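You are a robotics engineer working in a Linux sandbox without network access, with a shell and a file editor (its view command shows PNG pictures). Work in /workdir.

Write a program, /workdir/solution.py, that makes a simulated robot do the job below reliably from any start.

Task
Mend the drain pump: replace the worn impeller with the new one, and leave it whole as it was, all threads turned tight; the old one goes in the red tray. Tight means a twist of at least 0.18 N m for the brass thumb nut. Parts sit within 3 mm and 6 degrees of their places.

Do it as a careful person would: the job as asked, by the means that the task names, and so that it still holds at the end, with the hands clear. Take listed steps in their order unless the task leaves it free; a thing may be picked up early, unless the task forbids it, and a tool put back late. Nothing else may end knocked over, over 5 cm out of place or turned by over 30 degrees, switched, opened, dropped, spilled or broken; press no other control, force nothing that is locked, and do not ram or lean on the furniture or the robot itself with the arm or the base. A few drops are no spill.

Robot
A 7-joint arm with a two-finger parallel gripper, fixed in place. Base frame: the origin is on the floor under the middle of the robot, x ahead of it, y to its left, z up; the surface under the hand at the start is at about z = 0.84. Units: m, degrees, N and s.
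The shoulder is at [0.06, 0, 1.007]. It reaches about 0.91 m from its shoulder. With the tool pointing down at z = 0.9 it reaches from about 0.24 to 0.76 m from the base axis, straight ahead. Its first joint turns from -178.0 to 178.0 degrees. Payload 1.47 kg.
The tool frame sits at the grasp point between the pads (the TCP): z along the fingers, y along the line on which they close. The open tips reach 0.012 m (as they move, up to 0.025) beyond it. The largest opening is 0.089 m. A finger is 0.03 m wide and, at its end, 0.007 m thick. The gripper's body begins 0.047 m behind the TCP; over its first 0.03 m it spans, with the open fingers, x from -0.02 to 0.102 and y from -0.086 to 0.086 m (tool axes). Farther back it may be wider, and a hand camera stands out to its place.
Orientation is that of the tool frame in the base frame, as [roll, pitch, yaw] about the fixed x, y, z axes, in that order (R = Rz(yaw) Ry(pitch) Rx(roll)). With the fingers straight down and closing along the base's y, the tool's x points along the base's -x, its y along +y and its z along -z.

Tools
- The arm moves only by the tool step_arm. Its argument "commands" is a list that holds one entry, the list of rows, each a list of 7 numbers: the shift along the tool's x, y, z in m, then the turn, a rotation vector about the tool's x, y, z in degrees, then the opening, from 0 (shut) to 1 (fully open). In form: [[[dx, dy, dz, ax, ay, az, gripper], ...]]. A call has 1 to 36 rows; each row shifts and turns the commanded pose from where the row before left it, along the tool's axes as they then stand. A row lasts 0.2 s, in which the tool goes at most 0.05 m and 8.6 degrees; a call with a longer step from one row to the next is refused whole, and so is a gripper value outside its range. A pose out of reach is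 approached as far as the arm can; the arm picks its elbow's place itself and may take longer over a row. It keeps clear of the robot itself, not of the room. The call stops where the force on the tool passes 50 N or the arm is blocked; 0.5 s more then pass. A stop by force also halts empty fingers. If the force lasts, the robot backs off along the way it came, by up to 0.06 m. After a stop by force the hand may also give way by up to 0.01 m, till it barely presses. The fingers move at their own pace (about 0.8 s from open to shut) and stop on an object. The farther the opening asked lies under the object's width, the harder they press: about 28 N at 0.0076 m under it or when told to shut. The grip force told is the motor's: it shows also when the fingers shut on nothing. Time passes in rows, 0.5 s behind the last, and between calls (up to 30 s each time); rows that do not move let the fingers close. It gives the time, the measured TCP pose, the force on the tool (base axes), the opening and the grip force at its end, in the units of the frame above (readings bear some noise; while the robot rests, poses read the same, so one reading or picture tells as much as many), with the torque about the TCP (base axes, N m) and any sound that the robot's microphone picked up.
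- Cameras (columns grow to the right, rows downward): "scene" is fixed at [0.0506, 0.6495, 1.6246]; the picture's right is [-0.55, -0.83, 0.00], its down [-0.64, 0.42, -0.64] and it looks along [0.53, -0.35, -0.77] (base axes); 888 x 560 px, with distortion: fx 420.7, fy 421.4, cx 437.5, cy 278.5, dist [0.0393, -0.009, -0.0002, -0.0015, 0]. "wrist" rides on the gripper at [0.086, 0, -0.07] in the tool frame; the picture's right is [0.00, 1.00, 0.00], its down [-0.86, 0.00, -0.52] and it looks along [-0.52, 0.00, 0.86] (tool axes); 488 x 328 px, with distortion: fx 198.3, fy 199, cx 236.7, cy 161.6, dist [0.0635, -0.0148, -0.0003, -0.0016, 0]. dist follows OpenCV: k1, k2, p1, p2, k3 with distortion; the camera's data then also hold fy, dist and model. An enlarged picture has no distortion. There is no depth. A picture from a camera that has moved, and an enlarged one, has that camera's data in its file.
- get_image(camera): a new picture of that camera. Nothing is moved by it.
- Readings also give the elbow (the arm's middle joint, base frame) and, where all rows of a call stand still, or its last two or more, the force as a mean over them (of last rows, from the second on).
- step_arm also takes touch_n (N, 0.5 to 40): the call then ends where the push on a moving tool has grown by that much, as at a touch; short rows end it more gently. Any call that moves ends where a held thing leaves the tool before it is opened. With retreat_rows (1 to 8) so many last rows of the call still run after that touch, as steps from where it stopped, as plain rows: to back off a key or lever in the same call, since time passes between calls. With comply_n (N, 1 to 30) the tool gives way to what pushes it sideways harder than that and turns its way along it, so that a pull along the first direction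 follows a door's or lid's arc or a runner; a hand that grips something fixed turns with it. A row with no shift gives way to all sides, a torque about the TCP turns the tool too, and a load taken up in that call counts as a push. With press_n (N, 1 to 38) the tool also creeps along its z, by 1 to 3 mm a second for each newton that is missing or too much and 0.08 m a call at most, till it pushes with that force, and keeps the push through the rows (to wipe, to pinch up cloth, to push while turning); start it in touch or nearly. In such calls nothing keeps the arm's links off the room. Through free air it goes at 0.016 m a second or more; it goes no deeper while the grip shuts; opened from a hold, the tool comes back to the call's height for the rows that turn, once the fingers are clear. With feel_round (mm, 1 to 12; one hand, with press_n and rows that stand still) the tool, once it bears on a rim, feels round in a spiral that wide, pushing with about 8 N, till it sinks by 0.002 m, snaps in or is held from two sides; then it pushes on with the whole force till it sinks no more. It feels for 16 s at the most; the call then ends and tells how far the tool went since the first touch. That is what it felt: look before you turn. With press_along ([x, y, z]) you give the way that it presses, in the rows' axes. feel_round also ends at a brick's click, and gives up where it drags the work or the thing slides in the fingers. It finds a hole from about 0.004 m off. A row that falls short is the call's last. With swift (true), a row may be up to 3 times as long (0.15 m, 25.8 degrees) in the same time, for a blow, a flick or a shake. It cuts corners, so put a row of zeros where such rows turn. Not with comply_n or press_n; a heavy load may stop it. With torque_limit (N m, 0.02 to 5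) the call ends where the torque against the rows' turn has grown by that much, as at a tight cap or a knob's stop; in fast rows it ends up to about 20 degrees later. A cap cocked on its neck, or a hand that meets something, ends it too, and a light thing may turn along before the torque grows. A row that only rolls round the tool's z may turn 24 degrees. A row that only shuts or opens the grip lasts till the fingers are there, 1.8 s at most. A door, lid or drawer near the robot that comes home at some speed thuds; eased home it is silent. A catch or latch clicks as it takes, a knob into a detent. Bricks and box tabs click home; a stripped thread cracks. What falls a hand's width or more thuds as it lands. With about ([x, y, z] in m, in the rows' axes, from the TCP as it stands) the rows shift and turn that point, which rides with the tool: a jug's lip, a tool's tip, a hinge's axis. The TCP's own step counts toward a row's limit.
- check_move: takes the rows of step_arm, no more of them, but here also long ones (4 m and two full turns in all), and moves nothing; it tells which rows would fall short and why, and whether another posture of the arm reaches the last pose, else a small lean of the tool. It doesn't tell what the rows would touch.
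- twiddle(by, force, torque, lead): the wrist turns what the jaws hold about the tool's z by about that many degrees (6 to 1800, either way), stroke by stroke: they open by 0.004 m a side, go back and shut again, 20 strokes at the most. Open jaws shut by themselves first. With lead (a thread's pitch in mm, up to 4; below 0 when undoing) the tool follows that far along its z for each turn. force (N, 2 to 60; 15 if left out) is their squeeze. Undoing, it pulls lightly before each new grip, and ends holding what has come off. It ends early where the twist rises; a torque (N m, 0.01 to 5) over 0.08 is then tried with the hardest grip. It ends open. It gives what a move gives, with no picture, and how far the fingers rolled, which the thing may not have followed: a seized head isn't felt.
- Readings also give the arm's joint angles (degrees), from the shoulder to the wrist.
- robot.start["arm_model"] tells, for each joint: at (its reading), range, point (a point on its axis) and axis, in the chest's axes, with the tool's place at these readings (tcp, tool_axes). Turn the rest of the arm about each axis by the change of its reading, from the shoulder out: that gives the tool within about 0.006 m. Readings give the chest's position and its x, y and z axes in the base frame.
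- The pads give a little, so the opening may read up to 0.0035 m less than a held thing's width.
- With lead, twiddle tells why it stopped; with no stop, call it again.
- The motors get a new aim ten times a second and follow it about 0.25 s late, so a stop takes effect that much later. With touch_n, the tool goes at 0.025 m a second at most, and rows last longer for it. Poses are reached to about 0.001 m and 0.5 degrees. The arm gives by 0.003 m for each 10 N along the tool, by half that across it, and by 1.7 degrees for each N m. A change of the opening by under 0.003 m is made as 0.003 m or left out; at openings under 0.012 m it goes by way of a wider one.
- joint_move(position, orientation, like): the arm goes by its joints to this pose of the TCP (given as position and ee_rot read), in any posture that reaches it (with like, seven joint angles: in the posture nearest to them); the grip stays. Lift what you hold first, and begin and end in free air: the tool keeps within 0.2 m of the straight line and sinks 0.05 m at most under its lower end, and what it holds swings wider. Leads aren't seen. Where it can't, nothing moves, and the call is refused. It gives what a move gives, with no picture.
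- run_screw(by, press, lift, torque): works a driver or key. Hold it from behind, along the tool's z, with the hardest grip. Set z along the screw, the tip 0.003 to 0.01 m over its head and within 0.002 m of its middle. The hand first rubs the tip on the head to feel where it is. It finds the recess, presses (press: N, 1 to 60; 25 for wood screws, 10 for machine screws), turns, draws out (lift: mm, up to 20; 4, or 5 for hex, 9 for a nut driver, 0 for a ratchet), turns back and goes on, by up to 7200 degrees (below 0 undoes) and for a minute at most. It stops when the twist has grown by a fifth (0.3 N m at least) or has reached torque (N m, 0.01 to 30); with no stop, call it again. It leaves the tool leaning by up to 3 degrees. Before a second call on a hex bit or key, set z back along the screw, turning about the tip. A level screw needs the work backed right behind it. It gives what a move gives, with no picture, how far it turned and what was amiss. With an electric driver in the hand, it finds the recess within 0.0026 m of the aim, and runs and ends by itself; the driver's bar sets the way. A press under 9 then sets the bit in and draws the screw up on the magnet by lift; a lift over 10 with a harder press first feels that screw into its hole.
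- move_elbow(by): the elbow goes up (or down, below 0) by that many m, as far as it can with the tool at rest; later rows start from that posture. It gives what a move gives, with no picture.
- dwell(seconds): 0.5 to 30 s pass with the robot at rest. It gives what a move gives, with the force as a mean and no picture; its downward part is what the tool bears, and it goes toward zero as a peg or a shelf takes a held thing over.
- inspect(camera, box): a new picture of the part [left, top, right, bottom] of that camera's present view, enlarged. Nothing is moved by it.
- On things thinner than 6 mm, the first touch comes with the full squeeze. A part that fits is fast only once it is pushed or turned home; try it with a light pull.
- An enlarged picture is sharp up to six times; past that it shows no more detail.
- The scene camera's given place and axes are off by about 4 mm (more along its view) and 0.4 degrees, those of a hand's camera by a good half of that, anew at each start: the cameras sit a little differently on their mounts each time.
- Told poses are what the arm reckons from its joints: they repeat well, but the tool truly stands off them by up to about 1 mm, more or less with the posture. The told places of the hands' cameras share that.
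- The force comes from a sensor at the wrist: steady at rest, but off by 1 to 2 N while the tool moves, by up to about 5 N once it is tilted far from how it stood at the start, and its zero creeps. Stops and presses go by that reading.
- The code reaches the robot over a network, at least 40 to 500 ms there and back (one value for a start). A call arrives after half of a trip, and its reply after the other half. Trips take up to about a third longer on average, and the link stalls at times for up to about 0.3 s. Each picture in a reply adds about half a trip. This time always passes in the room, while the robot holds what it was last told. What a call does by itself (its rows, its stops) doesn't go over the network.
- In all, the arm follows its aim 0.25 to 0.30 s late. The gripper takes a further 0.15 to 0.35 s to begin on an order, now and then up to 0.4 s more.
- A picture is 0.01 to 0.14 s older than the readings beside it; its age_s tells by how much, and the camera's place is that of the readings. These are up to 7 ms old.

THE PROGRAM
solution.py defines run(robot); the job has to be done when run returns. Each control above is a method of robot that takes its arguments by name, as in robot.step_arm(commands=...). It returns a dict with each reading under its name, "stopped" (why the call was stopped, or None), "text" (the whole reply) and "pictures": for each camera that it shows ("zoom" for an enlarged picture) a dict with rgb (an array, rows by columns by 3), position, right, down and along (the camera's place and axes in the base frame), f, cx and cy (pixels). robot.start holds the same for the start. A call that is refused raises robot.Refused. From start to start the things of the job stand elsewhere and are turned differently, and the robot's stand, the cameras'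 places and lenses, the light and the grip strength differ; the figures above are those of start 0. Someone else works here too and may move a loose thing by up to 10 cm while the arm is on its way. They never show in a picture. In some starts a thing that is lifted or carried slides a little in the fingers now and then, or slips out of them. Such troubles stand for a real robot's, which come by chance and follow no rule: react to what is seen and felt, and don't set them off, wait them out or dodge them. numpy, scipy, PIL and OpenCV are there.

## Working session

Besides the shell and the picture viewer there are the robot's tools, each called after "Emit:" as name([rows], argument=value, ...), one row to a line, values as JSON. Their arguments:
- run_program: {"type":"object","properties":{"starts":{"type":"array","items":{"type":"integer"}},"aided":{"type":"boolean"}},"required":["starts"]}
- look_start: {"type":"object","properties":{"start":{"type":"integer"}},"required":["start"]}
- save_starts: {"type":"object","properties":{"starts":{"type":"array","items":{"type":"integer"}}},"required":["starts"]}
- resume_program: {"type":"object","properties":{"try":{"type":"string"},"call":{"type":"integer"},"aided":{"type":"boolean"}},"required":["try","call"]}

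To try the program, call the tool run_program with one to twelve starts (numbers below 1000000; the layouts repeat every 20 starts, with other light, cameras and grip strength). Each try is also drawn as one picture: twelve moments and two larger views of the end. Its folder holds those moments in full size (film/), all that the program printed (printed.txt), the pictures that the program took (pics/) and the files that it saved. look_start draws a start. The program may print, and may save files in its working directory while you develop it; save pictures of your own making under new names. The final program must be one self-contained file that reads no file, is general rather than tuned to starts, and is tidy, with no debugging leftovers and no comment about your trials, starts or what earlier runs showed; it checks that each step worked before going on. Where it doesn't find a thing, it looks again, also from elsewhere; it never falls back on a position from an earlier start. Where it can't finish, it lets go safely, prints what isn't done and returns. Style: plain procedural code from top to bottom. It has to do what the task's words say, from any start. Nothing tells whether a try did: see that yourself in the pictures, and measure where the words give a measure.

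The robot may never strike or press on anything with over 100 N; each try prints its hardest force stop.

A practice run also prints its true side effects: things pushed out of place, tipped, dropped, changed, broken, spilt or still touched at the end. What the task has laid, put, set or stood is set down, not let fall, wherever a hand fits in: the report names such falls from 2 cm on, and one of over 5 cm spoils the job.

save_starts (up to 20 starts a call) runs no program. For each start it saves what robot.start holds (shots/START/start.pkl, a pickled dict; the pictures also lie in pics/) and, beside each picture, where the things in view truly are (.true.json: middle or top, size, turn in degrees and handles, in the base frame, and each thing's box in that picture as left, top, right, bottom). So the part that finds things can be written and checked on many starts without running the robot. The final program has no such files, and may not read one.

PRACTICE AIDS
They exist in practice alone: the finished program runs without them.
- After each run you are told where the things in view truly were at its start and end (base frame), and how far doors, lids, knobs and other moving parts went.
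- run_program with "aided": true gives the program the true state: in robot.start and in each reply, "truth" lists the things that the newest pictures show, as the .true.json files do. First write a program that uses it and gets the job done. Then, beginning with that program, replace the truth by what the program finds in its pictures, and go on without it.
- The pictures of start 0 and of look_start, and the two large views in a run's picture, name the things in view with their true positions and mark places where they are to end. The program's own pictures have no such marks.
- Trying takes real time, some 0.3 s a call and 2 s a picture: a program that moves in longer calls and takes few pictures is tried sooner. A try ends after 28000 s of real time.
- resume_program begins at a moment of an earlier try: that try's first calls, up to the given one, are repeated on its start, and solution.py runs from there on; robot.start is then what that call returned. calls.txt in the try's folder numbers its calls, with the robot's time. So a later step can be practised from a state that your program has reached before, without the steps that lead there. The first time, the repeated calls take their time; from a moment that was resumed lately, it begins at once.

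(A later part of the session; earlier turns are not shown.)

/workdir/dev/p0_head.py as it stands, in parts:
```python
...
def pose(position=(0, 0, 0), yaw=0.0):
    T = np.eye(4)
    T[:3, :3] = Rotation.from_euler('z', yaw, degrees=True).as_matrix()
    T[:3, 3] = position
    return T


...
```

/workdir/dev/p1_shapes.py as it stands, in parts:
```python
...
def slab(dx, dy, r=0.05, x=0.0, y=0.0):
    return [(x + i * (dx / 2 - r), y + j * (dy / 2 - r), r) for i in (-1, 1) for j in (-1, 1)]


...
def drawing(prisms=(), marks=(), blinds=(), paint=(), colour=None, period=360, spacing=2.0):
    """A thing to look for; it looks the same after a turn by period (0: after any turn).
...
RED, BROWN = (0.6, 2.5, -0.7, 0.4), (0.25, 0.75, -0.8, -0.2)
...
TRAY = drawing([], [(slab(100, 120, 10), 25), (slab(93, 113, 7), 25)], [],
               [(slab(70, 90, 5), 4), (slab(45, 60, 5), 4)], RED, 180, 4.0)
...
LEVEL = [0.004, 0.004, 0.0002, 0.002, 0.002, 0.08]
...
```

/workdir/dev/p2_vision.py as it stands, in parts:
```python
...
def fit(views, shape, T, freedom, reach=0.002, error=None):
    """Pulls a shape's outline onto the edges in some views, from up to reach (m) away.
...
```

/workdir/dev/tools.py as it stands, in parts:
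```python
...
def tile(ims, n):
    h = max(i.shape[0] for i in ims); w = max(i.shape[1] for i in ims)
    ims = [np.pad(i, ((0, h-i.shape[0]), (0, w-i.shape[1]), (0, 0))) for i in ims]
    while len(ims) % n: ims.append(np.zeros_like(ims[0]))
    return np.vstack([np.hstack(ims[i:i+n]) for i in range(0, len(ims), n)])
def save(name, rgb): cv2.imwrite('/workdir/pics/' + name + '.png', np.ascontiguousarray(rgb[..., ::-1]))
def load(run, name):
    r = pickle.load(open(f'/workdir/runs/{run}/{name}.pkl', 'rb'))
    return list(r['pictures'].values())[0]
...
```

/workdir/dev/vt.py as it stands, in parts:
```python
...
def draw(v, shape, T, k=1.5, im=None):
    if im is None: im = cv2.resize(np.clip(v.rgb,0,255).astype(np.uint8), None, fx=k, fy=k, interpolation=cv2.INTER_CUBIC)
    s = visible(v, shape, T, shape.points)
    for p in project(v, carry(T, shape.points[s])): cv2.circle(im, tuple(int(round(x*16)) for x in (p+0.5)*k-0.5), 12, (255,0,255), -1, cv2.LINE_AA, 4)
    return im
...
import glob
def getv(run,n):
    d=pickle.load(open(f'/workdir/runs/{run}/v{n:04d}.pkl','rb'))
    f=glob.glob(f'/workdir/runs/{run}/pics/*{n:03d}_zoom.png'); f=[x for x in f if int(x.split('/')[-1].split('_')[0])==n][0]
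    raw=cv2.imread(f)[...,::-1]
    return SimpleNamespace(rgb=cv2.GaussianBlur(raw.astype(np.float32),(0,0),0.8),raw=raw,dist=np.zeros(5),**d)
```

```bash
cd /workdir/dev; python - <<'E'
s=open('vt.py').read()
i=s.index('def getv')
s=s[:i]+'''def getv(run,n):
    vs=sorted(glob.glob(f'/workdir/runs/{run}/v*.pkl')); k=vs.index(f'/workdir/runs/{run}/v{n:04d}.pkl')
    d=pickle.load(open(vs[k],'rb'))
    f=sorted(glob.glob(f'/workdir/runs/{run}/pics/*_zoom.png'), key=lambda x:int(x.split('/')[-1].split('_')[0]))[k]
    raw=cv2.imread(f)[...,::-1]
    return SimpleNamespace(rgb=cv2.GaussianBlur(raw.astype(np.float32),(0,0),0.8),raw=raw,dist=np.zeros(5),**d)
'''
open('vt.py','w').write(s)
E
cat > t6.py <<'E'
from vt import *
ims=[]
for n,T in ((323,pose([.3518,-.4423,.8402],-45.2)),(325,pose([.3529,-.4428,.8428],-45.3)),(327,pose([.3514,-.4419,.8403],-45.2)),(332,pose([.3514,-.4419,.8403],-45.2))):
    v=getv('014_start5',n); print(v.rgb.shape)
    ims.append(draw(v,TRAY,T,1.2))
save('t',tile(ims,2))
E
python t6.py; cat /workdir/runs/014_start5/printed.txt | tail -30
```

```text
(327, 488, 3)
(327, 488, 3)
(327, 488, 3)
(327, 488, 3)
Trouble: the worn impeller slipped out of the fingers.
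Trouble: a place is out of reach.
Trouble: a place is out of reach.
Trouble: a place is out of reach.
Trouble: a place is out of reach.
Trouble: a place is out of reach.
Trouble: a place is out of reach.
Trouble: a place is out of reach.
Trouble: a place is out of reach.
Trouble: a place is out of reach.
Not done: put the worn impeller in the red tray; fit the new impeller; push on the cap; put back the chamber; put back the wear plate; put back the cover; screw on the left nut; screw on the right nut; tighten the left nut; tighten the right nut; check the pump.
```

View /workdir/pics/t.png

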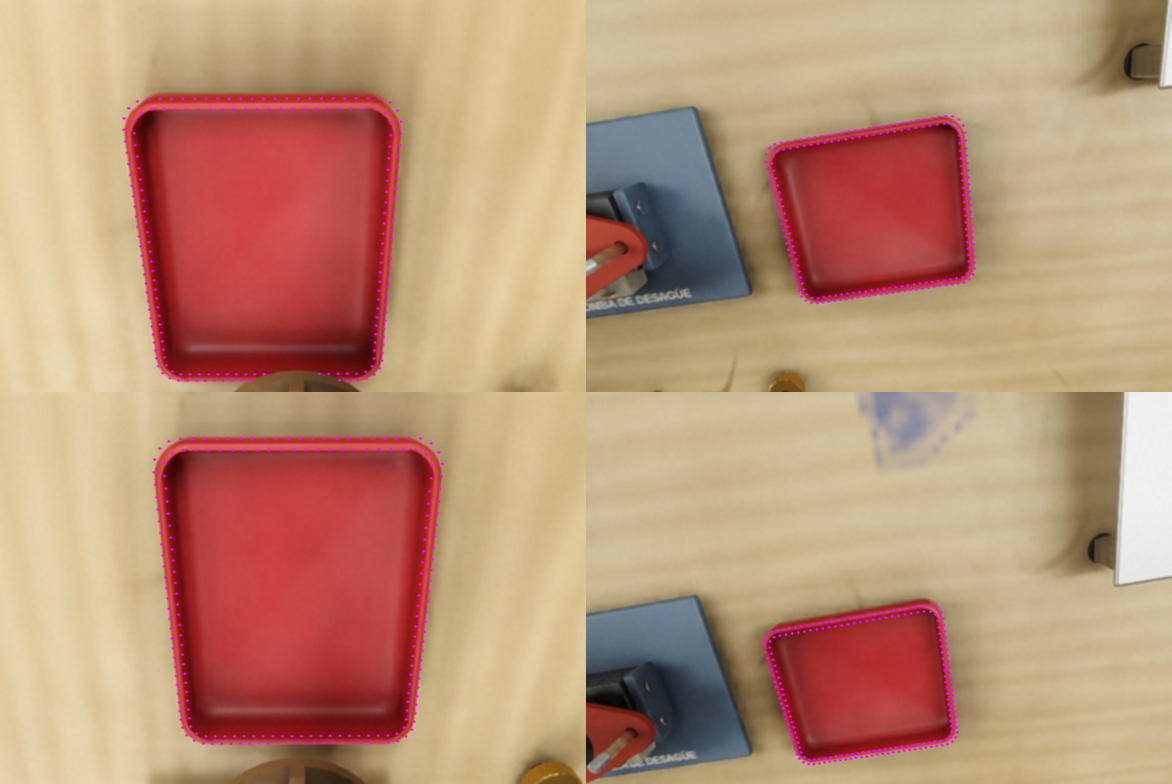

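```bash
cd /workdir/dev; grep -h "fit scrap" ../runs/014_start0/log.txt ../runs/014_start13/log.txt | cut -c1-100; cat > t6.py <<'E'
from vt import *
import itertools
cases=[('014_start5',323,pose([.3518,-.4423,.8402],-45.2)),('014_start5',325,pose([.3529,-.4428,.8402],-45.3)),('014_start5',327,pose([.3514,-.4419,.8403],-45.2))]
vs=[(getv(r,n),T) for r,n,T in cases]
res=[]
for dx,dy,r in itertools.product((99,100,101),(119,120,121),(12,14,16,18)):
    sh=drawing([], [(slab(dx,dy,r), 25)], [], [(slab(70, 90, 5), 4), (slab(45, 60, 5), 4)], RED, 180, 4.0)
    q=[fit([v],sh,T,LEVEL)[1] for v,T in vs]; res.append((np.mean(q),dx,dy,r,q))
for x in sorted(res,reverse=True)[:8]: print(x)
res=[]
for w,r in itertools.product((2,2.5,3,3.5,4),(12,14,16)):
    sh=drawing([], [(slab(100,120,r), 25),(slab(100-2*w,120-2*w,r-w), 25)], [], [(slab(70, 90, 5), 4), (slab(45, 60, 5), 4)], RED, 180, 4.0)
    q=[fit([v],sh,T,LEVEL)[1] for v,T in vs]; res.append((np.mean(q),w,r,q))
for x in sorted(res,reverse=True)[:8]: print(x)
E
python t6.py
```

```text
 320  494.1   fit scrap U (543.3 -33.6 839.2 | 19.5 l0.1) q0.68 p1.00  
 320  494.1   fit scrap L (543.1 -33.8 840.0 | 19.4 l0.2) q0.67 p1.00  
 312  472.4   fit scrap U (623.9 -128.4 838.4 | 8.3 l0.1) q0.64 p1.00  
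 312  472.4   fit scrap L (623.8 -128.6 839.0 | 8.3 l0.1) q0.67 p1.00  
(np.float64(0.9387615930169121), 100, 119, 12, [np.float64(0.9893617021276596), np.float64(0.9326923076923077), np.float64(0.8942307692307693)])
(np.float64(0.9319500674763832), 100, 121, 14, [np.float64(0.8631578947368421), np.float64(1.0), np.float64(0.9326923076923077)])
(np.float64(0.9232133115111839), 100, 120, 12, [np.float64(0.9042553191489362), np.float64(1.0), np.float64(0.8653846153846154)])
(np.float64(0.9216849816849817), 100, 121, 16, [np.float64(0.945054945054945), np.float64(0.96), np.float64(0.86)])
(np.float64(0.919625468164794), 100, 120, 14, [np.float64(0.898876404494382), np.float64(1.0), np.float64(0.86)])
(np.float64(0.906164757228587), 100, 121, 12, [np.float64(0.8723404255319149), np.float64(0.9807692307692307), np.float64(0.8653846153846154)])
(np.float64(0.9033699633699633), 100, 121, 18, [np.float64(0.8901098901098901), np.float64(0.95), np.float64(0.87)])
(np.float64(0.8940740740740741), 100, 119, 16, [np.float64(0.9222222222222223), np.float64(0.81), np.float64(0.95)])
(np.float64(0.9519337016574586), 2.5, 14, [np.float64(0.9558011049723757), np.float64(1.0), np.float64(0.9)])
(np.float64(0.9518237402487877), 2.5, 12, [np.float64(0.9731182795698925), np.float64(0.9852941176470589), np.float64(0.8970588235294118)])
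(np.float64(0.8992776886035313), 2.5, 16, [np.float64(0.8764044943820225), np.float64(0.9438775510204082), np.float64(0.8775510204081632)])
(np.float64(0.8365485979337972), 3, 12, [np.float64(0.7204301075268817), np.float64(1.0), np.float64(0.7892156862745098)])
(np.float64(0.8267973856209151), 2, 12, [np.float64(0.75), np.float64(0.9019607843137255), np.float64(0.8284313725490197)])
(np.float64(0.8230523847957262), 3, 14, [np.float64(0.7344632768361582), np.float64(1.0), np.float64(0.7346938775510204)])
(np.float64(0.8189130434782609), 2, 14, [np.float64(0.7717391304347826), np.float64(0.91), np.float64(0.775)])
(np.float64(0.8007761115495923), 2, 16, [np.float64(0.7237569060773481), np.float64(0.9285714285714286), np.float64(0.75)])
```

```bash
cd /workdir/runs; awk '/STEP 13 /,/STEP 14/' 014_start0/log.txt | cut -c1-230 | head -110
```

```text
 538  795.6 STEP 13 screw_on ['left nut'] cpu 17
 539  797.4    . step 4  p [439.2, 243.0, 1029.2] q7 121.3 F [-0.2, 0.7, 1.0] Tz -0.01 w 0.036  
 540  797.4   fit nut U (439.8 242.2 840.6 | 39.0 l0.0) q0.90 p1.00 TRUE [0.44, 0.243] [0.84, 0.86] y136.0 t0 
 540  797.4   fit nut L (439.7 242.5 839.6 | 39.0 l0.0) q0.86 p1.00 TRUE [0.44, 0.243] [0.84, 0.86] y136.0 t0 
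 541  798.6    . step 1  p [440.3, 242.5, 1030.2] q7 121.3 F [-0.3, 0.3, 0.6] Tz -0.01 w 0.036  ['mean force: [-0.35, 0.33, 0.65]']
 542  799.5    . step 1  p [440.2, 242.5, 1030.2] q7 121.3 F [-0.2, 0.3, 0.6] Tz 0.0 w 0.036  
 543  804.0    . step 3 {'touch_n': 5} p [439.1, 242.5, 932.9] q7 122.4 F [-0.5, 0.5, 0.7] Tz 0.0 w 0.036  
 544  804.0   fit nut U (440.1 241.1 842.1 | 39.1 l0.0) q1.00 p1.00 TRUE [0.44, 0.243] [0.84, 0.86] y136.0 t0 
 544  804.0   fit nut L (439.8 242.4 839.7 | 39.0 l0.0) q0.98 p1.00 TRUE [0.44, 0.243] [0.84, 0.86] y136.0 t0 
 545  806.1    . step 1 {'touch_n': 5} p [439.2, 242.7, 903.3] q7 123.1 F [-0.3, 0.4, 0.7] Tz 0.01 w 0.036  
 546  806.1   fit nut U (440.1 241.1 841.3 | 39.2 l0.1) q0.99 p1.00 TRUE [0.44, 0.243] [0.84, 0.86] y136.0 t0 
 546  806.1   fit nut L (439.9 242.0 839.9 | 39.0 l0.1) q1.00 p1.00 TRUE [0.44, 0.243] [0.84, 0.86] y136.0 t0 
 547  808.2    . step 1 {'touch_n': 5} p [439.2, 242.6, 872.9] q7 124.1 F [-0.4, 0.3, 0.6] Tz 0.0 w 0.036  
 548  808.2   fit nut U (440.1 240.9 841.4 | 39.3 l0.1) q1.00 p1.00 TRUE [0.44, 0.243] [0.84, 0.86] y136.0 t0 
 548  808.2   fit nut L (440.0 242.0 840.1 | 39.1 l0.2) q1.00 p1.00 TRUE [0.44, 0.243] [0.84, 0.86] y136.0 t0 
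 548  808.2   fit nut U (440.0 241.7 840.6 | 39.5 l0.2) q0.92 p1.00 TRUE [0.44, 0.243] [0.84, 0.86] y136.0 t0 
 549  809.4    . step 1  p [439.3, 242.6, 873.1] q7 124.1 F [-0.5, 0.3, 0.7] Tz 0.01 w 0.036  
 550  810.3    . step 1  p [440.0, 242.0, 874.0] q7 123.9 F [-0.3, 0.4, 0.7] Tz 0.01 w 0.036  
 551  811.7    . step 1  p [439.8, 241.8, 873.2] q7 124.0 F [-0.5, 0.4, 0.6] Tz 0.0 w 0.0259  ['mean force: [-0.35, 0.34, 0.73]']
 552  811.7   fit nut L (439.9 242.2 840.3 | 39.3 l0.2) q1.00 p1.00 TRUE [0.44, 0.243] [0.84, 0.86] y135.0 t0 
 553  814.3    . step 8 {'touch_n': 10} p [439.8, 241.8, 903.5] q7 123.0 F [-0.5, 0.4, 0.2] Tz 0.0 w 0.0259  
 554  816.2    . step 6  p [440.2, 242.2, 1029.8] q7 121.5 F [-0.2, 0.4, 0.0] Tz 0.0 w 0.0259  
 555  817.6    . step 4  p [579.2, 170.2, 1029.0] q7 110.7 F [-0.4, 0.6, 0.1] Tz 0.0 w 0.0259  
 556  817.6   fit motor U (578.2 168.8 839.7 | -0.4 l0.1) q0.95 p0.93 TRUE [0.579, 0.169] [0.84, 0.969] y0.0 t0 
 556  817.6   fit motor L (578.2 168.8 839.5 | -0.4 l0.1) q0.95 p0.92 TRUE [0.579, 0.169] [0.84, 0.969] y0.0 t0 
 557  821.1    . step 2 {'touch_n': 4} p [578.4, 217.8, 1011.8] q7 116.1 F [-0.3, 0.3, 0.1] Tz 0.0 w 0.0259  
 558  821.1   fit motor U (578.3 168.6 839.6 | -0.3 l0.1) q0.94 p0.85 TRUE [0.579, 0.169] [0.84, 0.969] y0.0 t0 
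 558  821.1   fit motor L (578.3 168.6 839.5 | -0.3 l0.1) q0.95 p0.85 TRUE [0.579, 0.169] [0.84, 0.969] y0.0 t0 
 559  821.1   fit nut F (578.4 216.9 980.4 | 39.5 l1.2) q1.00 p1.00 TRUE [0.579, 0.218] [0.979, 1.0] y135.0 t1 
 559  821.1   fit nut F (578.5 215.1 981.7 | 39.6 l2.9) q1.00 p1.00 TRUE [0.579, 0.218] [0.979, 1.0] y135.0 t1 
 559  821.1   fit nut L (578.6 217.8 979.3 | 39.5 l0.0) q0.97 p1.00 TRUE [0.579, 0.218] [0.979, 1.0] y135.0 t1 
 559  821.1  grasp left nut True (-0.1 -0.3 32.5 | 50.2 l0.3) slide [-0.  -0.3  0.4] [ 0.1 -0.   0.1]
 560  824.8    . step 12  p [578.4, 217.0, 1012.4] q7 -148.0 F [-0.2, 0.4, -0.1] Tz 0.0 w 0.0259  
 561  825.6    . step 1  p [577.8, 217.7, 1008.5] q7 -147.9 F [-0.4, 0.4, 0.0] Tz 0.0 w 0.0259  
 562  826.5    . step 1  p [578.7, 217.3, 1009.6] q7 -148.0 F [-0.4, 0.4, 0.0] Tz 0.0 w 0.0259  
 563  829.1    . step 14 {'touch_n': 2.5} p [578.4, 217.5, 1002.4] q7 -147.7 F [-0.7, 0.4, 0.6] Tz 0.02 w 0.0259 STOP ["stopped in row 10: the force on the tool changed by as much as was asked; the commanded pose now lies on the r
 564  830.0    . step 1  p [578.4, 217.5, 1002.4] q7 -147.7 F [-0.6, 0.5, 0.5] Tz 0.01 w 0.0259  
 565  833.4    . step 14 {'torque_limit': 0.1} p [578.5, 217.2, 1001.3] q7 146.4 F [-3.2, -1.1, 3.6] Tz 0.03 w 0.0259  
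 566  834.7    . step 3  p [578.5, 217.2, 1001.3] q7 146.3 F [-2.4, -1.3, 0.0] Tz -0.02 w 0.0259  ['mean force: [-2.48, -1.13, 0.09]']
 567  836.0    . step 3  p [578.5, 217.2, 1001.3] q7 146.2 F [-2.2, -1.7, -4.7] Tz -0.02 w 0.0259  ['mean force: [-2.19, -1.45, -3.84]']
 568  837.7    . step 1  p [578.5, 217.2, 1001.4] q7 146.1 F [-0.4, 0.3, 0.6] Tz 0.0 w 0.0376  ['mean force: [-0.7, 0.08, 0.21]']
 569  841.0    . step 13  p [578.6, 217.0, 1003.5] q7 -148.9 F [-0.3, 0.4, 0.3] Tz 0.0 w 0.0376  
 570  841.9    . step 1  p [578.7, 217.3, 1002.3] q7 -148.6 F [-0.4, 0.2, 0.5] Tz 0.0 w 0.0376  
 571  842.8    . step 1  p [578.6, 217.5, 1002.4] q7 -148.9 F [-0.6, 0.2, 0.4] Tz 0.0 w 0.0376  
 572  843.6    . step 1  p [579.3, 217.0, 1001.5] q7 -149.1 F [-0.4, 0.2, 0.3] Tz 0.0 w 0.0376  
 573  844.5    . step 1  p [578.8, 215.8, 1002.7] q7 -148.8 F [-0.5, 0.3, 0.5] Tz -0.01 w 0.0376  
 574  845.4    . step 1  p [578.2, 217.5, 1002.5] q7 -148.4 F [-0.5, 0.3, 0.4] Tz 0.0 w 0.0376  
 575  846.3    . step 1  p [578.2, 217.2, 1001.3] q7 -148.9 F [-0.4, 0.2, 0.4] Tz 0.0 w 0.0376  
 576  847.1    . step 1  p [579.3, 216.7, 1002.5] q7 -149.2 F [-0.5, 0.4, 0.4] Tz 0.0 w 0.0376  
 577  848.6    . step 1  p [579.4, 217.5, 1002.5] q7 -149.2 F [1.6, 2.3, 0.5] Tz 0.01 w 0.0265  ['mean force: [0.36, 1.35, 0.47]']
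 578  852.5    . step 14 {'torque_limit': 0.1} p [578.8, 217.7, 1001.3] q7 157.2 F [-0.6, 2.9, 2.6] Tz 0.02 w 0.0265  
 579  853.8    . step 1  p [578.9, 216.3, 1000.4] q7 156.8 F [-0.3, 0.3, 0.7] Tz 0.0 w 0.0364  ['mean force: [-0.57, 1.51, 1.38]']
 580  857.3    . step 14  p [578.5, 217.1, 1000.9] q7 -147.9 F [-0.5, 0.4, 0.7] Tz -0.01 w 0.0364  
 581  858.2    . step 1  p [578.7, 216.9, 1001.1] q7 -147.6 F [-0.4, 0.3, 0.4] Tz -0.01 w 0.0364  
 582  859.7    . step 1  p [578.6, 217.6, 1001.2] q7 -147.6 F [0.1, 2.5, 0.4] Tz 0.0 w 0.0268  ['mean force: [-0.1, 1.39, 0.46]']
 583  863.6    . step 14 {'torque_limit': 0.1} p [578.7, 217.7, 1000.3] q7 158.2 F [-0.3, 0.3, 0.6] Tz 0.02 w 0.0268  
 584  864.9    . step 1  p [578.7, 217.7, 1000.3] q7 158.2 F [-0.5, 0.4, 0.5] Tz 0.0 w 0.0373  ['mean force: [-0.39, 0.35, 0.48]']
 585  868.7    . step 14  p [578.6, 217.4, 1000.3] q7 -148.2 F [-0.4, 0.5, 1.1] Tz 0.0 w 0.0373  
 586  869.5    . step 1  p [578.6, 217.4, 1000.5] q7 -148.1 F [-0.4, 0.4, 0.7] Tz -0.01 w 0.0373  ['mean force: [-0.37, 0.38, 0.63]']
 587  870.4    . step 1  p [578.6, 217.4, 1000.4] q7 -147.6 F [-0.4, 0.4, 0.6] Tz 0.0 w 0.0373  
 588  871.3    . step 1  p [578.9, 215.7, 1000.4] q7 -148.3 F [-0.4, 0.5, 0.6] Tz 0.0 w 0.0373  
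 589  872.2    . step 1  p [578.5, 217.3, 1000.3] q7 -147.6 F [-0.4, 0.4, 0.7] Tz 0.0 w 0.0373  
 590  873.7    . step 1  p [578.5, 217.5, 1000.3] q7 -147.6 F [-0.2, 1.2, 0.5] Tz 0.0 w 0.0265  ['mean force: [-0.28, 0.71, 0.58]']
 591  878.4    . step 14 {'torque_limit': 0.1} p [578.6, 217.5, 999.6] q7 158.3 F [-0.4, 0.5, 3.2] Tz 0.03 w 0.0265  
 592  879.6    . step 1  p [578.1, 217.3, 998.3] q7 158.3 F [-0.5, 0.4, 0.7] Tz 0.0 w 0.0364  ['mean force: [-0.38, 0.42, 1.36]']
 593  883.1    . step 14  p [578.1, 217.4, 998.5] q7 -148.0 F [-0.7, 0.4, 0.0] Tz -0.01 w 0.0364  
 594  884.0    . step 1  p [578.1, 217.5, 998.9] q7 -147.7 F [-0.3, 0.4, 0.4] Tz 0.0 w 0.0364  
 595  884.9    . step 1  p [579.3, 216.7, 998.7] q7 -148.0 F [-0.6, 0.3, 0.4] Tz 0.0 w 0.0364  
 596  885.8    . step 1  p [579.0, 216.5, 1000.0] q7 -148.1 F [-0.3, 0.5, 0.5] Tz 0.0 w 0.0364  
 597  886.8    . step 1  p [578.1, 217.2, 999.7] q7 -147.7 F [-0.5, 0.6, 0.4] Tz -0.01 w 0.0364  
 598  887.7    . step 1  p [578.3, 217.0, 999.7] q7 -147.8 F [-0.1, 0.1, 0.4] Tz 0.01 w 0.0364  
 599  889.6    . step 1  p [578.3, 217.6, 999.8] q7 -147.8 F [0.2, 2.7, 0.6] Tz 0.01 w 0.0268  ['mean force: [-0.11, 1.21, 0.48]']
 600  893.2    . step 14 {'torque_limit': 0.1} p [578.4, 217.5, 999.0] q7 158.1 F [1.2, 2.1, 1.6] Tz 0.02 w 0.0268  
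 601  894.5    . step 1  p [577.7, 216.3, 997.9] q7 158.2 F [-0.3, 0.4, 0.5] Tz 0.0 w 0.0367  ['mean force: [0.25, 1.24, 0.87]']
 602  898.0    . step 14  p [577.8, 216.8, 998.3] q7 -148.4 F [-0.6, 0.5, 0.4] Tz 0.0 w 0.0367  
 603  898.9    . step 1  p [578.3, 216.6, 997.2] q7 -148.1 F [-0.4, 0.3, 0.5] Tz 0.0 w 0.0367  
 604  899.8    . step 1  p [578.7, 217.5, 998.0] q7 -148.0 F [-0.4, 0.2, 0.5] Tz 0.0 w 0.0367  
 605  900.7    . step 1  p [578.6, 217.2, 999.1] q7 -147.8 F [-0.4, 0.4, 0.6] Tz 0.0 w 0.0367  
 606  902.0    . step 1  p [577.9, 217.3, 999.3] q7 -147.9 F [0.0, 2.7, 0.5] Tz 0.01 w 0.0265  ['mean force: [-0.06, 1.53, 0.49]']
 607  905.9    . step 14 {'torque_limit': 0.1} p [578.5, 217.1, 998.1] q7 158.0 F [-0.5, 1.6, 0.5] Tz -0.02 w 0.0259  
 608  907.1    . step 1  p [578.6, 216.6, 998.0] q7 158.0 F [-0.5, 0.4, 0.4] Tz 0.0 w 0.0376  ['mean force: [-0.43, 0.73, 0.44]']
 609  910.6    . step 14  p [578.7, 216.7, 997.5] q7 -147.9 F [-0.4, 0.2, -0.2] Tz -0.01 w 0.0376  
 610  911.5    . step 1  p [578.7, 216.9, 998.0] q7 -147.6 F [-0.4, 0.2, 0.5] Tz -0.01 w 0.0376  
 611  913.0    . step 1  p [578.9, 217.6, 998.1] q7 -147.6 F [-0.1, 1.8, 0.6] Tz 0.02 w 0.0268  ['mean force: [-0.09, 0.91, 0.52]']
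 612  915.5    . step 14 {'torque_limit': 0.1} p [578.7, 217.5, 997.2] q7 22.6 F [0.4, 0.6, 1.0] Tz -0.04 w 0.0268 STOP ['stopped in row 10: the torque grew by the amount asked; the commanded pose is now the measured one']
 613  916.8    . step 1  p [578.6, 217.5, 997.1] q7 22.6 F [-0.4, 0.3, 0.5] Tz 0.0 w 0.0367  ['mean force: [-0.17, 0.42, 0.58]']
 614  918.9    . step 1 {'touch_n': 6} p [578.6, 217.2, 1032.5] q7 22.3 F [-0.3, 0.3, 0.3] Tz 0.0 w 0.0367  
 615  918.9   fit nut U (580.1 217.4 964.3 | -0.5 l0.1) q0.99 p1.00 TRUE [0.579, 0.217] [0.963, 0.983] y159.0 t0 
 615  918.9   fit nut L (579.0 217.2 962.7 | -0.4 l0.1) q0.96 p1.00 TRUE [0.579, 0.217] [0.963, 0.983] y159.0 t0 
 615  918.9 STEP 14 screw_on ['right nut'] cpu 18
```

```bash
cd /workdir/runs; awk '/STEP 15 /,0' 014_start0/log.txt | cut -c1-330 | head -60
```

```text
 710 1059.5 STEP 15 tighten ['left nut'] cpu 19
 711 1063.2    . step 14  p [578.4, 171.3, 1029.5] q7 109.8 F [-0.6, 0.6, 0.4] Tz -0.01 w 0.0376  
 712 1063.2   fit motor U (579.0 168.9 840.1 | -0.3 l0.2) q0.94 p0.92 TRUE [0.579, 0.169] [0.84, 0.969] y0.0 t0 
 712 1063.2   fit motor L (579.0 168.9 839.7 | -0.3 l0.2) q0.94 p0.91 TRUE [0.579, 0.169] [0.84, 0.969] y0.0 t0 
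 713 1063.2   fit nut U (578.9 215.4 964.3 | -0.3 l0.2) q0.97 p1.00 TRUE [0.579, 0.217] [0.963, 0.983] y159.0 t0 
 713 1063.2   fit nut L (579.0 217.9 962.5 | -0.3 l0.2) q0.84 p1.00 TRUE [0.579, 0.217] [0.963, 0.983] y159.0 t0 
 714 1065.0    . step 2  p [579.0, 217.9, 1030.8] q7 100.2 F [-0.2, 0.5, 0.8] Tz -0.01 w 0.0376  
 715 1065.9    . step 1 {'touch_n': 5} p [578.9, 218.1, 1025.6] q7 100.2 F [-0.5, 0.6, 0.3] Tz 0.0 w 0.0376  
 716 1065.9   fit nut U (579.0 215.9 964.3 | -0.5 l0.2) q0.99 p1.00 TRUE [0.579, 0.217] [0.963, 0.983] y159.0 t0 
 716 1065.9   fit nut L (578.8 216.9 962.7 | -0.4 l0.2) q0.99 p1.00 TRUE [0.579, 0.217] [0.963, 0.983] y159.0 t0 
 717 1068.1    . step 1 {'touch_n': 5} p [578.5, 216.9, 995.5] q7 100.2 F [-0.5, 0.5, 0.3] Tz 0.0 w 0.0376  
 718 1068.1   fit nut U (579.1 215.9 964.1 | -0.7 l0.2) q1.00 p1.00 TRUE [0.579, 0.217] [0.963, 0.983] y159.0 t0 
 718 1068.1   fit nut L (578.9 216.8 963.1 | -0.6 l0.3) q1.00 p1.00 TRUE [0.579, 0.217] [0.963, 0.983] y159.0 t0 
 718 1068.1   fit nut U (579.0 216.1 964.0 | -1.2 l0.3) q0.99 p1.00 TRUE [0.579, 0.217] [0.963, 0.983] y159.0 t0 
 719 1069.2    . step 1  p [578.4, 217.1, 996.0] q7 100.2 F [-0.3, 0.6, 0.4] Tz 0.0 w 0.0376  
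 720 1070.1    . step 1  p [579.2, 216.5, 996.9] q7 100.1 F [-0.4, 0.5, 0.4] Tz -0.01 w 0.0376  
 721 1071.0    . step 1  p [578.4, 217.2, 995.8] q7 100.2 F [-0.4, 0.5, 0.2] Tz -0.01 w 0.0376  
 722 1071.9    . step 1  p [579.2, 216.7, 995.8] q7 100.1 F [-0.2, 0.5, 0.4] Tz -0.01 w 0.0376  
 723 1073.0    . step 2  p [579.0, 217.0, 995.9] q7 60.8 F [-0.3, 0.8, 0.5] Tz 0.0 w 0.0376  
 724 1073.9    . step 1  p [579.0, 217.1, 996.1] q7 61.1 F [-0.5, 0.6, 0.1] Tz 0.0 w 0.0376  
 725 1074.8    . step 1  p [579.0, 217.1, 996.0] q7 61.1 F [-0.5, 0.6, 0.2] Tz -0.01 w 0.0376  
 726 1075.6    . step 1  p [579.9, 216.3, 995.9] q7 61.5 F [-0.4, 0.6, 0.2] Tz -0.01 w 0.0376  
 727 1076.5    . step 1  p [579.8, 216.3, 996.0] q7 61.5 F [-0.5, 0.6, 0.2] Tz -0.01 w 0.0376  
 728 1077.4    . step 1  p [578.9, 217.0, 997.2] q7 61.0 F [-0.3, 0.5, 0.2] Tz -0.01 w 0.0376  
 729 1078.3    . step 1  p [580.5, 217.2, 996.3] q7 60.8 F [-0.5, 0.5, 0.3] Tz -0.01 w 0.0376  
 730 1079.2    . step 1  p [578.9, 216.7, 995.9] q7 61.6 F [-0.4, 0.8, 0.4] Tz 0.0 w 0.0376  
 731 1080.7    . step 1  p [579.1, 217.1, 996.0] q7 61.5 F [0.9, 1.9, 0.2] Tz -0.04 w 0.0259  ['mean force: [0.0, 1.03, 0.35]']
 732 1085.8    . step 17 {'torque_limit': 0.26} p [579.0, 217.0, 995.9] q7 85.9 F [-0.6, 1.0, 0.3] Tz -0.15 w 0.0259 STOP ['stopped in row 12: the torque grew by the amount asked; the commanded pose is now the measured one']
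 733 1087.1    . step 1  p [579.0, 216.9, 995.9] q7 85.9 F [-0.4, 0.6, 0.3] Tz -0.01 w 0.0376  ['mean force: [-0.4, 0.59, 0.26]']
 734 1088.5    . step 4  p [579.2, 217.0, 995.1] q7 1.6 F [-0.4, 0.4, 0.3] Tz -0.01 w 0.0376  
 735 1089.4    . step 1  p [579.3, 217.0, 995.3] q7 1.9 F [-0.6, 0.5, 0.1] Tz -0.01 w 0.0376  
 736 1090.7    . step 1  p [579.1, 217.7, 996.6] q7 1.8 F [-0.9, 1.5, 0.2] Tz -0.06 w 0.0265  ['mean force: [-0.81, 1.04, 0.22]']
 737 1103.6    . twid 0 {'by': 90, 'force': 60, 'torque': 0.26, 'lead': 1.0} p [579.1, 217.6, 996.4] q7 4.7 F [-0.5, 0.5, 0.2] Tz -0.02 w 0.0403 STOP ['mean force: [-0.59, 0.54, 0.19]', 'fingers rolled: 1.0', 'strokes: 2', 'stopped: the twist at the wrist rose to the torque asked for']
 738 1105.0    . step 1  p [579.1, 217.6, 996.4] q7 4.7 F [-0.5, 0.5, 0.2] Tz -0.01 w 0.0364  ['mean force: [-0.59, 0.52, 0.18]']
 739 1106.3    . step 3  p [579.1, 217.8, 996.5] q7 58.6 F [-0.5, 0.7, 0.6] Tz -0.01 w 0.0364  
 740 1107.2    . step 1  p [579.3, 217.5, 996.3] q7 58.5 F [-0.3, 0.6, 0.3] Tz -0.01 w 0.0364  
 741 1108.2    . step 1  p [579.5, 216.1, 996.0] q7 58.5 F [-0.3, 0.4, -0.2] Tz -0.01 w 0.0364  
 742 1109.1    . step 1  p [579.6, 216.5, 995.7] q7 58.4 F [-0.7, 0.4, 0.2] Tz 0.0 w 0.0364  
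 743 1110.6    . step 1  p [579.9, 216.6, 996.0] q7 58.4 F [0.6, 1.8, 0.3] Tz 0.1 w 0.0265  ['mean force: [-0.03, 1.02, 0.25]']
 744 1111.8    . step 17 {'torque_limit': 0.26} p [580.0, 216.5, 996.0] q7 61.0 F [-0.4, 1.0, 0.6] Tz -0.25 w 0.0259 STOP ['stopped in row 3: the torque grew by the amount asked; the commanded pose is now the measured one']
 745 1113.0    . step 1  p [579.9, 216.5, 996.0] q7 60.4 F [-0.4, 0.6, 0.3] Tz -0.01 w 0.0376  ['mean force: [-0.3, 0.77, 0.39]']
 746 1114.3    . step 3  p [579.8, 216.7, 996.2] q7 1.4 F [-0.4, 0.5, 0.0] Tz -0.01 w 0.0376  
 747 1115.2    . step 1  p [579.0, 217.1, 995.9] q7 1.7 F [-0.6, 0.7, 0.2] Tz 0.0 w 0.0376  
 748 1116.0    . step 1  p [579.7, 216.5, 996.2] q7 1.6 F [-0.4, 0.5, 0.1] Tz -0.01 w 0.0376  
 749 1117.5    . step 1  p [579.4, 217.6, 996.1] q7 1.6 F [-1.8, 3.2, 0.3] Tz 0.03 w 0.0259  ['mean force: [-1.06, 1.64, 0.2]']
 750 1130.5    . twid 0 {'by': 90, 'force': 60, 'torque': 0.26, 'lead': 1.0} p [579.3, 217.6, 996.1] q7 3.0 F [-0.5, 0.6, 0.3] Tz 0.0 w 0.0396 STOP ['mean force: [-0.45, 0.6, 0.27]', 'fingers rolled: 1.0', 'strokes: 2', 'stopped: the twist at the wrist rose to the torque asked for']
 751 1131.9    . step 1  p [579.3, 217.6, 996.2] q7 3.0 F [-0.5, 0.5, 0.4] Tz 0.0 w 0.0364  ['mean force: [-0.42, 0.55, 0.28]']
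 752 1133.2    . step 3  p [579.2, 217.7, 996.2] q7 58.7 F [-0.3, 0.8, 0.5] Tz -0.01 w 0.0364  
 753 1134.2    . step 1  p [579.3, 216.1, 996.3] q7 58.6 F [-0.4, 0.7, 0.2] Tz -0.01 w 0.0364  
 754 1135.1    . step 1  p [579.8, 217.3, 996.1] q7 58.6 F [-0.5, 0.8, 0.3] Tz -0.01 w 0.0364  
 755 1136.0    . step 1  p [579.2, 216.2, 995.1] q7 58.1 F [-0.5, 0.7, 0.3] Tz -0.01 w 0.0364  
 756 1136.9    . step 1  p [579.6, 217.5, 995.9] q7 58.9 F [-0.4, 0.4, 0.4] Tz -0.01 w 0.0364  
 757 1137.8    . step 1  p [579.2, 216.5, 996.7] q7 58.5 F [-0.4, 0.6, 0.3] Tz -0.01 w 0.0364  
 758 1139.3    . step 1  p [579.4, 216.9, 996.2] q7 58.3 F [1.1, 2.3, 0.4] Tz -0.06 w 0.0265  ['mean force: [0.43, 1.45, 0.28]']
 759 1140.5    . step 17 {'torque_limit': 0.26} p [579.3, 216.9, 996.1] q7 61.8 F [0.2, 1.3, 0.3] Tz -0.27 w 0.0259 STOP ['stopped in row 3: the torque grew by the amount asked; the commanded pose is now the measured one']
 760 1141.8    . step 1  p [579.3, 217.0, 996.1] q7 61.2 F [-0.4, 0.6, 0.5] Tz -0.01 w 0.0376  ['mean force: [-0.27, 0.7, 0.41]']
 761 1143.1    . step 3  p [579.4, 216.9, 995.7] q7 1.2 F [-0.5, 0.7, 0.2] Tz -0.01 w 0.0376  
 762 1144.0    . step 1  p [579.2, 217.2, 995.9] q7 1.5 F [-0.4, 0.5, 0.3] Tz -0.01 w 0.0376  
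 763 1144.8    . step 1  p [580.2, 216.3, 996.0] q7 1.4 F [-0.4, 0.5, 0.4] Tz -0.02 w 0.0376  
 764 1145.7    . step 1  p [579.2, 217.2, 996.0] q7 2.0 F [-0.4, 0.6, 0.2] Tz -0.01 w 0.0376  
```

```bash
cd /workdir/runs; for r in 014_start0 014_start5 014_start13 013_start0 013_start5; do echo $r; grep -h " grasp \|TROUBLE" $r/log.txt | cut -c1-160 | head -24; done
```

```text
014_start0
  98  166.2  grasp left nut True (0.9 -0.2 32.7 | 51.3 l0.5) slide [-0.5 -0.2  0.2] [ 0.1 -0.   0.1]
 177  301.4  grasp right nut True (0.5 -0.4 33.1 | 38.6 l0.2) slide [-0.2 -0.4  0.2] [ 0.1 -0.1  0. ]
 203  334.8  grasp cover True (0.4 -0.0 35.4 | 89.9 l0.4) slide [-0.5 -0.2 -0.2] [ 0.1  0.4 -0. ]
 234  375.7  grasp wear plate True (0.2 0.2 22.5 | 89.8 l0.3) slide [-0.3  0.  -0.1] [-0.1  0.2 -0.2]
 264  417.6  grasp chamber True (-0.7 -0.1 30.4 | 90.3 l0.6) slide [-0.1  0.6 -0.1] [ 0.4  0.  -0.4]
 291  455.9  grasp cap True (-0.1 -0.2 27.1 | 104.9 l0.3) slide [ 0.4 -0.2 -0.2] [ 0. -0. -0.]
 323  501.6  grasp worn impeller True (-0.2 -0.1 28.6 | 90.0 l0.3) slide [-0.   0.4  0.1] [0.1 0.  0.2]
 355  547.9  grasp new impeller True (1.3 0.3 29.8 | 135.4 l0.2) slide [-0.2 -0.2  0.2] [-0. -0. -0.]
 405  615.3  grasp cap True (-0.5 0.3 26.5 | 119.3 l0.2) slide [-0.2 -0.1 -0. ] [-0.  0.  0.]
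 450  679.0  grasp chamber True (0.8 0.1 30.0 | 89.8 l0.4) slide [-0.3 -0.3  0.1] [0.1 0.1 0.2]
 486  727.4  grasp wear plate True (0.8 -0.3 21.4 | 90.2 l0.2) slide [ 0.4 -0.4  0.3] [-0.2  0.4  0.1]
 525  779.8  grasp cover True (0.6 -0.2 34.6 | 90.4 l0.4) slide [ 0.  -0.2  0.1] [ 0.2  0.3 -0.5]
 559  821.1  grasp left nut True (-0.1 -0.3 32.5 | 50.2 l0.3) slide [-0.  -0.3  0.4] [ 0.1 -0.   0.1]
 640  949.8  grasp right nut True (-1.0 0.1 33.1 | 52.8 l0.3) slide [0.5 0.4 0.2] [ 0.1 -0.   0.1]
 782 1189.7 TROUBLE the left nut does not get tight
 853 1342.4 TROUBLE the left nut does not get tight
 924 1468.5 TROUBLE the left nut does not get tight
1000 1599.8 TROUBLE the left nut does not get tight
1075 1728.8 TROUBLE the left nut does not get tight
1152 1860.5 TROUBLE the left nut does not get tight
1225 1989.7 TROUBLE the left nut does not get tight
1292 2125.6 TROUBLE the left nut does not get tight
1365 2253.7 TROUBLE the left nut does not get tight
1425 2381.8 TROUBLE the left nut does not get tight
014_start5
 105  164.5  grasp left nut False (1.0 -0.1 32.9 | 37.2 l0.3) slide [-1.3 -0.6  0.1] [ 0.1 -0.   0.2]
 187  297.2  grasp right nut True (0.1 0.1 32.8 | 24.7 l0.3) slide [-0.1  0.2  0.2] [ 0.  -0.1  0.1]
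 212  327.5  grasp cover True (0.1 0.0 35.0 | 89.9 l0.3) slide [-0.3 -0.1  0.2] [ 0.   0.3 -0. ]
 243  365.9  grasp wear plate True (0.7 -0.2 21.8 | 89.8 l0.2) slide [0.5 0.1 0.1] [-0.2  0.1 -0.2]
 269  403.0  grasp chamber True (-1.1 -0.3 30.6 | 87.1 l2.7) slide [-0.   1.1 -0.6] [2.7 0.2 2.9]
 296  438.4  grasp cap True (-0.4 -0.1 27.1 | 104.9 l0.3) slide [ 0.2  0.1 -0. ] [ 0.  0. -0.]
 328  482.5 TROUBLE the worn impeller slipped out of the fingers
 335  493.0 TROUBLE a place is out of reach
 342  503.8 TROUBLE a place is out of reach
 349  514.7 TROUBLE a place is out of reach
 356  525.2 TROUBLE a place is out of reach
 363  535.4 TROUBLE a place is out of reach
 370  546.0 TROUBLE a place is out of reach
 377  556.5 TROUBLE a place is out of reach
 384  566.9 TROUBLE a place is out of reach
 391  577.2 TROUBLE a place is out of reach
014_start13
  90  156.0  grasp left nut True (0.8 -0.1 33.7 | 41.2 l0.5) slide [-0.9 -0.3  0. ] [ 0.  -0.  -0.1]
 182  299.5  grasp right nut True (0.2 -0.1 33.4 | 31.2 l0.4) slide [ 0.  -0.4  0.1] [ 0.  -0.   0.3]
 207  330.1  grasp cover True (0.3 -0.0 34.4 | 90.1 l0.3) slide [-0.3 -0.3  0. ] [0.2 0.2 0. ]
 232  364.0  grasp wear plate True (-0.4 -0.1 22.9 | 90.1 l0.4) slide [ 0.2  0.3 -0.8] [ 0.1 -0.1 -0.1]
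 262  403.9  grasp chamber True (-0.2 -0.1 30.8 | 90.0 l0.7) slide [-0.1  0.2 -0.4] [ 0.4  0.2 -0.1]
 289  443.4  grasp cap True (0.1 0.4 26.5 | 105.0 l0.1) slide [-0.2 -0.4 -0.2] [-0. -0. -0.]
 315  479.5  grasp worn impeller True (0.1 -0.2 29.2 | 89.4 l0.5) slide [0.1 0.1 0. ] [0.  0.  0.5]
 347  523.6  grasp new impeller True (-0.3 -0.3 30.0 | 135.4 l0.3) slide [0.3 0.2 0. ] [-0.  0.  0.]
 397  587.6  grasp cap True (-0.1 0.0 26.3 | 119.9 l0.0) slide [ 0.3 -0.3 -0. ] [-0.  0.  0.]
 440  646.0  grasp chamber True (0.0 0.2 29.3 | 89.9 l0.6) slide [-0.1 -0.3  0.5] [0.6 0.2 0.4]
 479  693.3  grasp wear plate True (-0.4 -0.1 23.0 | 89.8 l0.3) slide [-0.1  0.2 -0.1] [-0.2  0.   0.1]
 516  738.8  grasp cover True (-0.8 -0.1 34.1 | 90.1 l0.2) slide [-0.1 -0.   0.7] [ 0.1 -0.1 -0. ]
 551  778.8  grasp left nut False (3.5 -0.1 30.3 | 41.3 l2.4) slide [-2.1 -2.   2.5] [-1.3  2.1 -0.1]
 557  788.8  grasp left nut True (0.6 0.0 32.5 | 41.3 l0.2) slide [-0.1 -0.   0.3] [ 0.1 -0.1 -0.1]
 588  826.0  grasp left nut True (-0.0 -0.1 32.5 | 41.4 l0.5) slide [ 0.4 -0.1  0.2] [ 0.1 -0.  -0.1]
 664  944.7  grasp right nut True (-0.4 0.2 32.4 | 44.9 l0.6) slide [0.1 0.  0.3] [ 0.1 -0.1  0.1]
 782 1159.2 TROUBLE the left nut does not get tight
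 843 1286.0 TROUBLE the left nut does not get tight
 907 1405.6 TROUBLE the left nut does not get tight
 983 1538.6 TROUBLE the left nut does not get tight
1059 1667.8 TROUBLE the left nut does not get tight
1136 1801.5 TROUBLE the left nut does not get tight
1197 1914.9 TROUBLE the left nut does not get tight
1279 2042.8 TROUBLE the left nut does not get tight
013_start0
 136  202.5  grasp left nut False (2.5 0.1 34.2 | 105.1 l2.9) slide [ 0.6 -2.6 -1.4] [-2.5 -0.8 -0. ]
013_start5
 118  175.2  grasp left nut True (0.3 0.3 33.4 | 104.9 l0.1) slide [-0.3 -0.3 -0.1] [ 0.   0.  -0.1]
```

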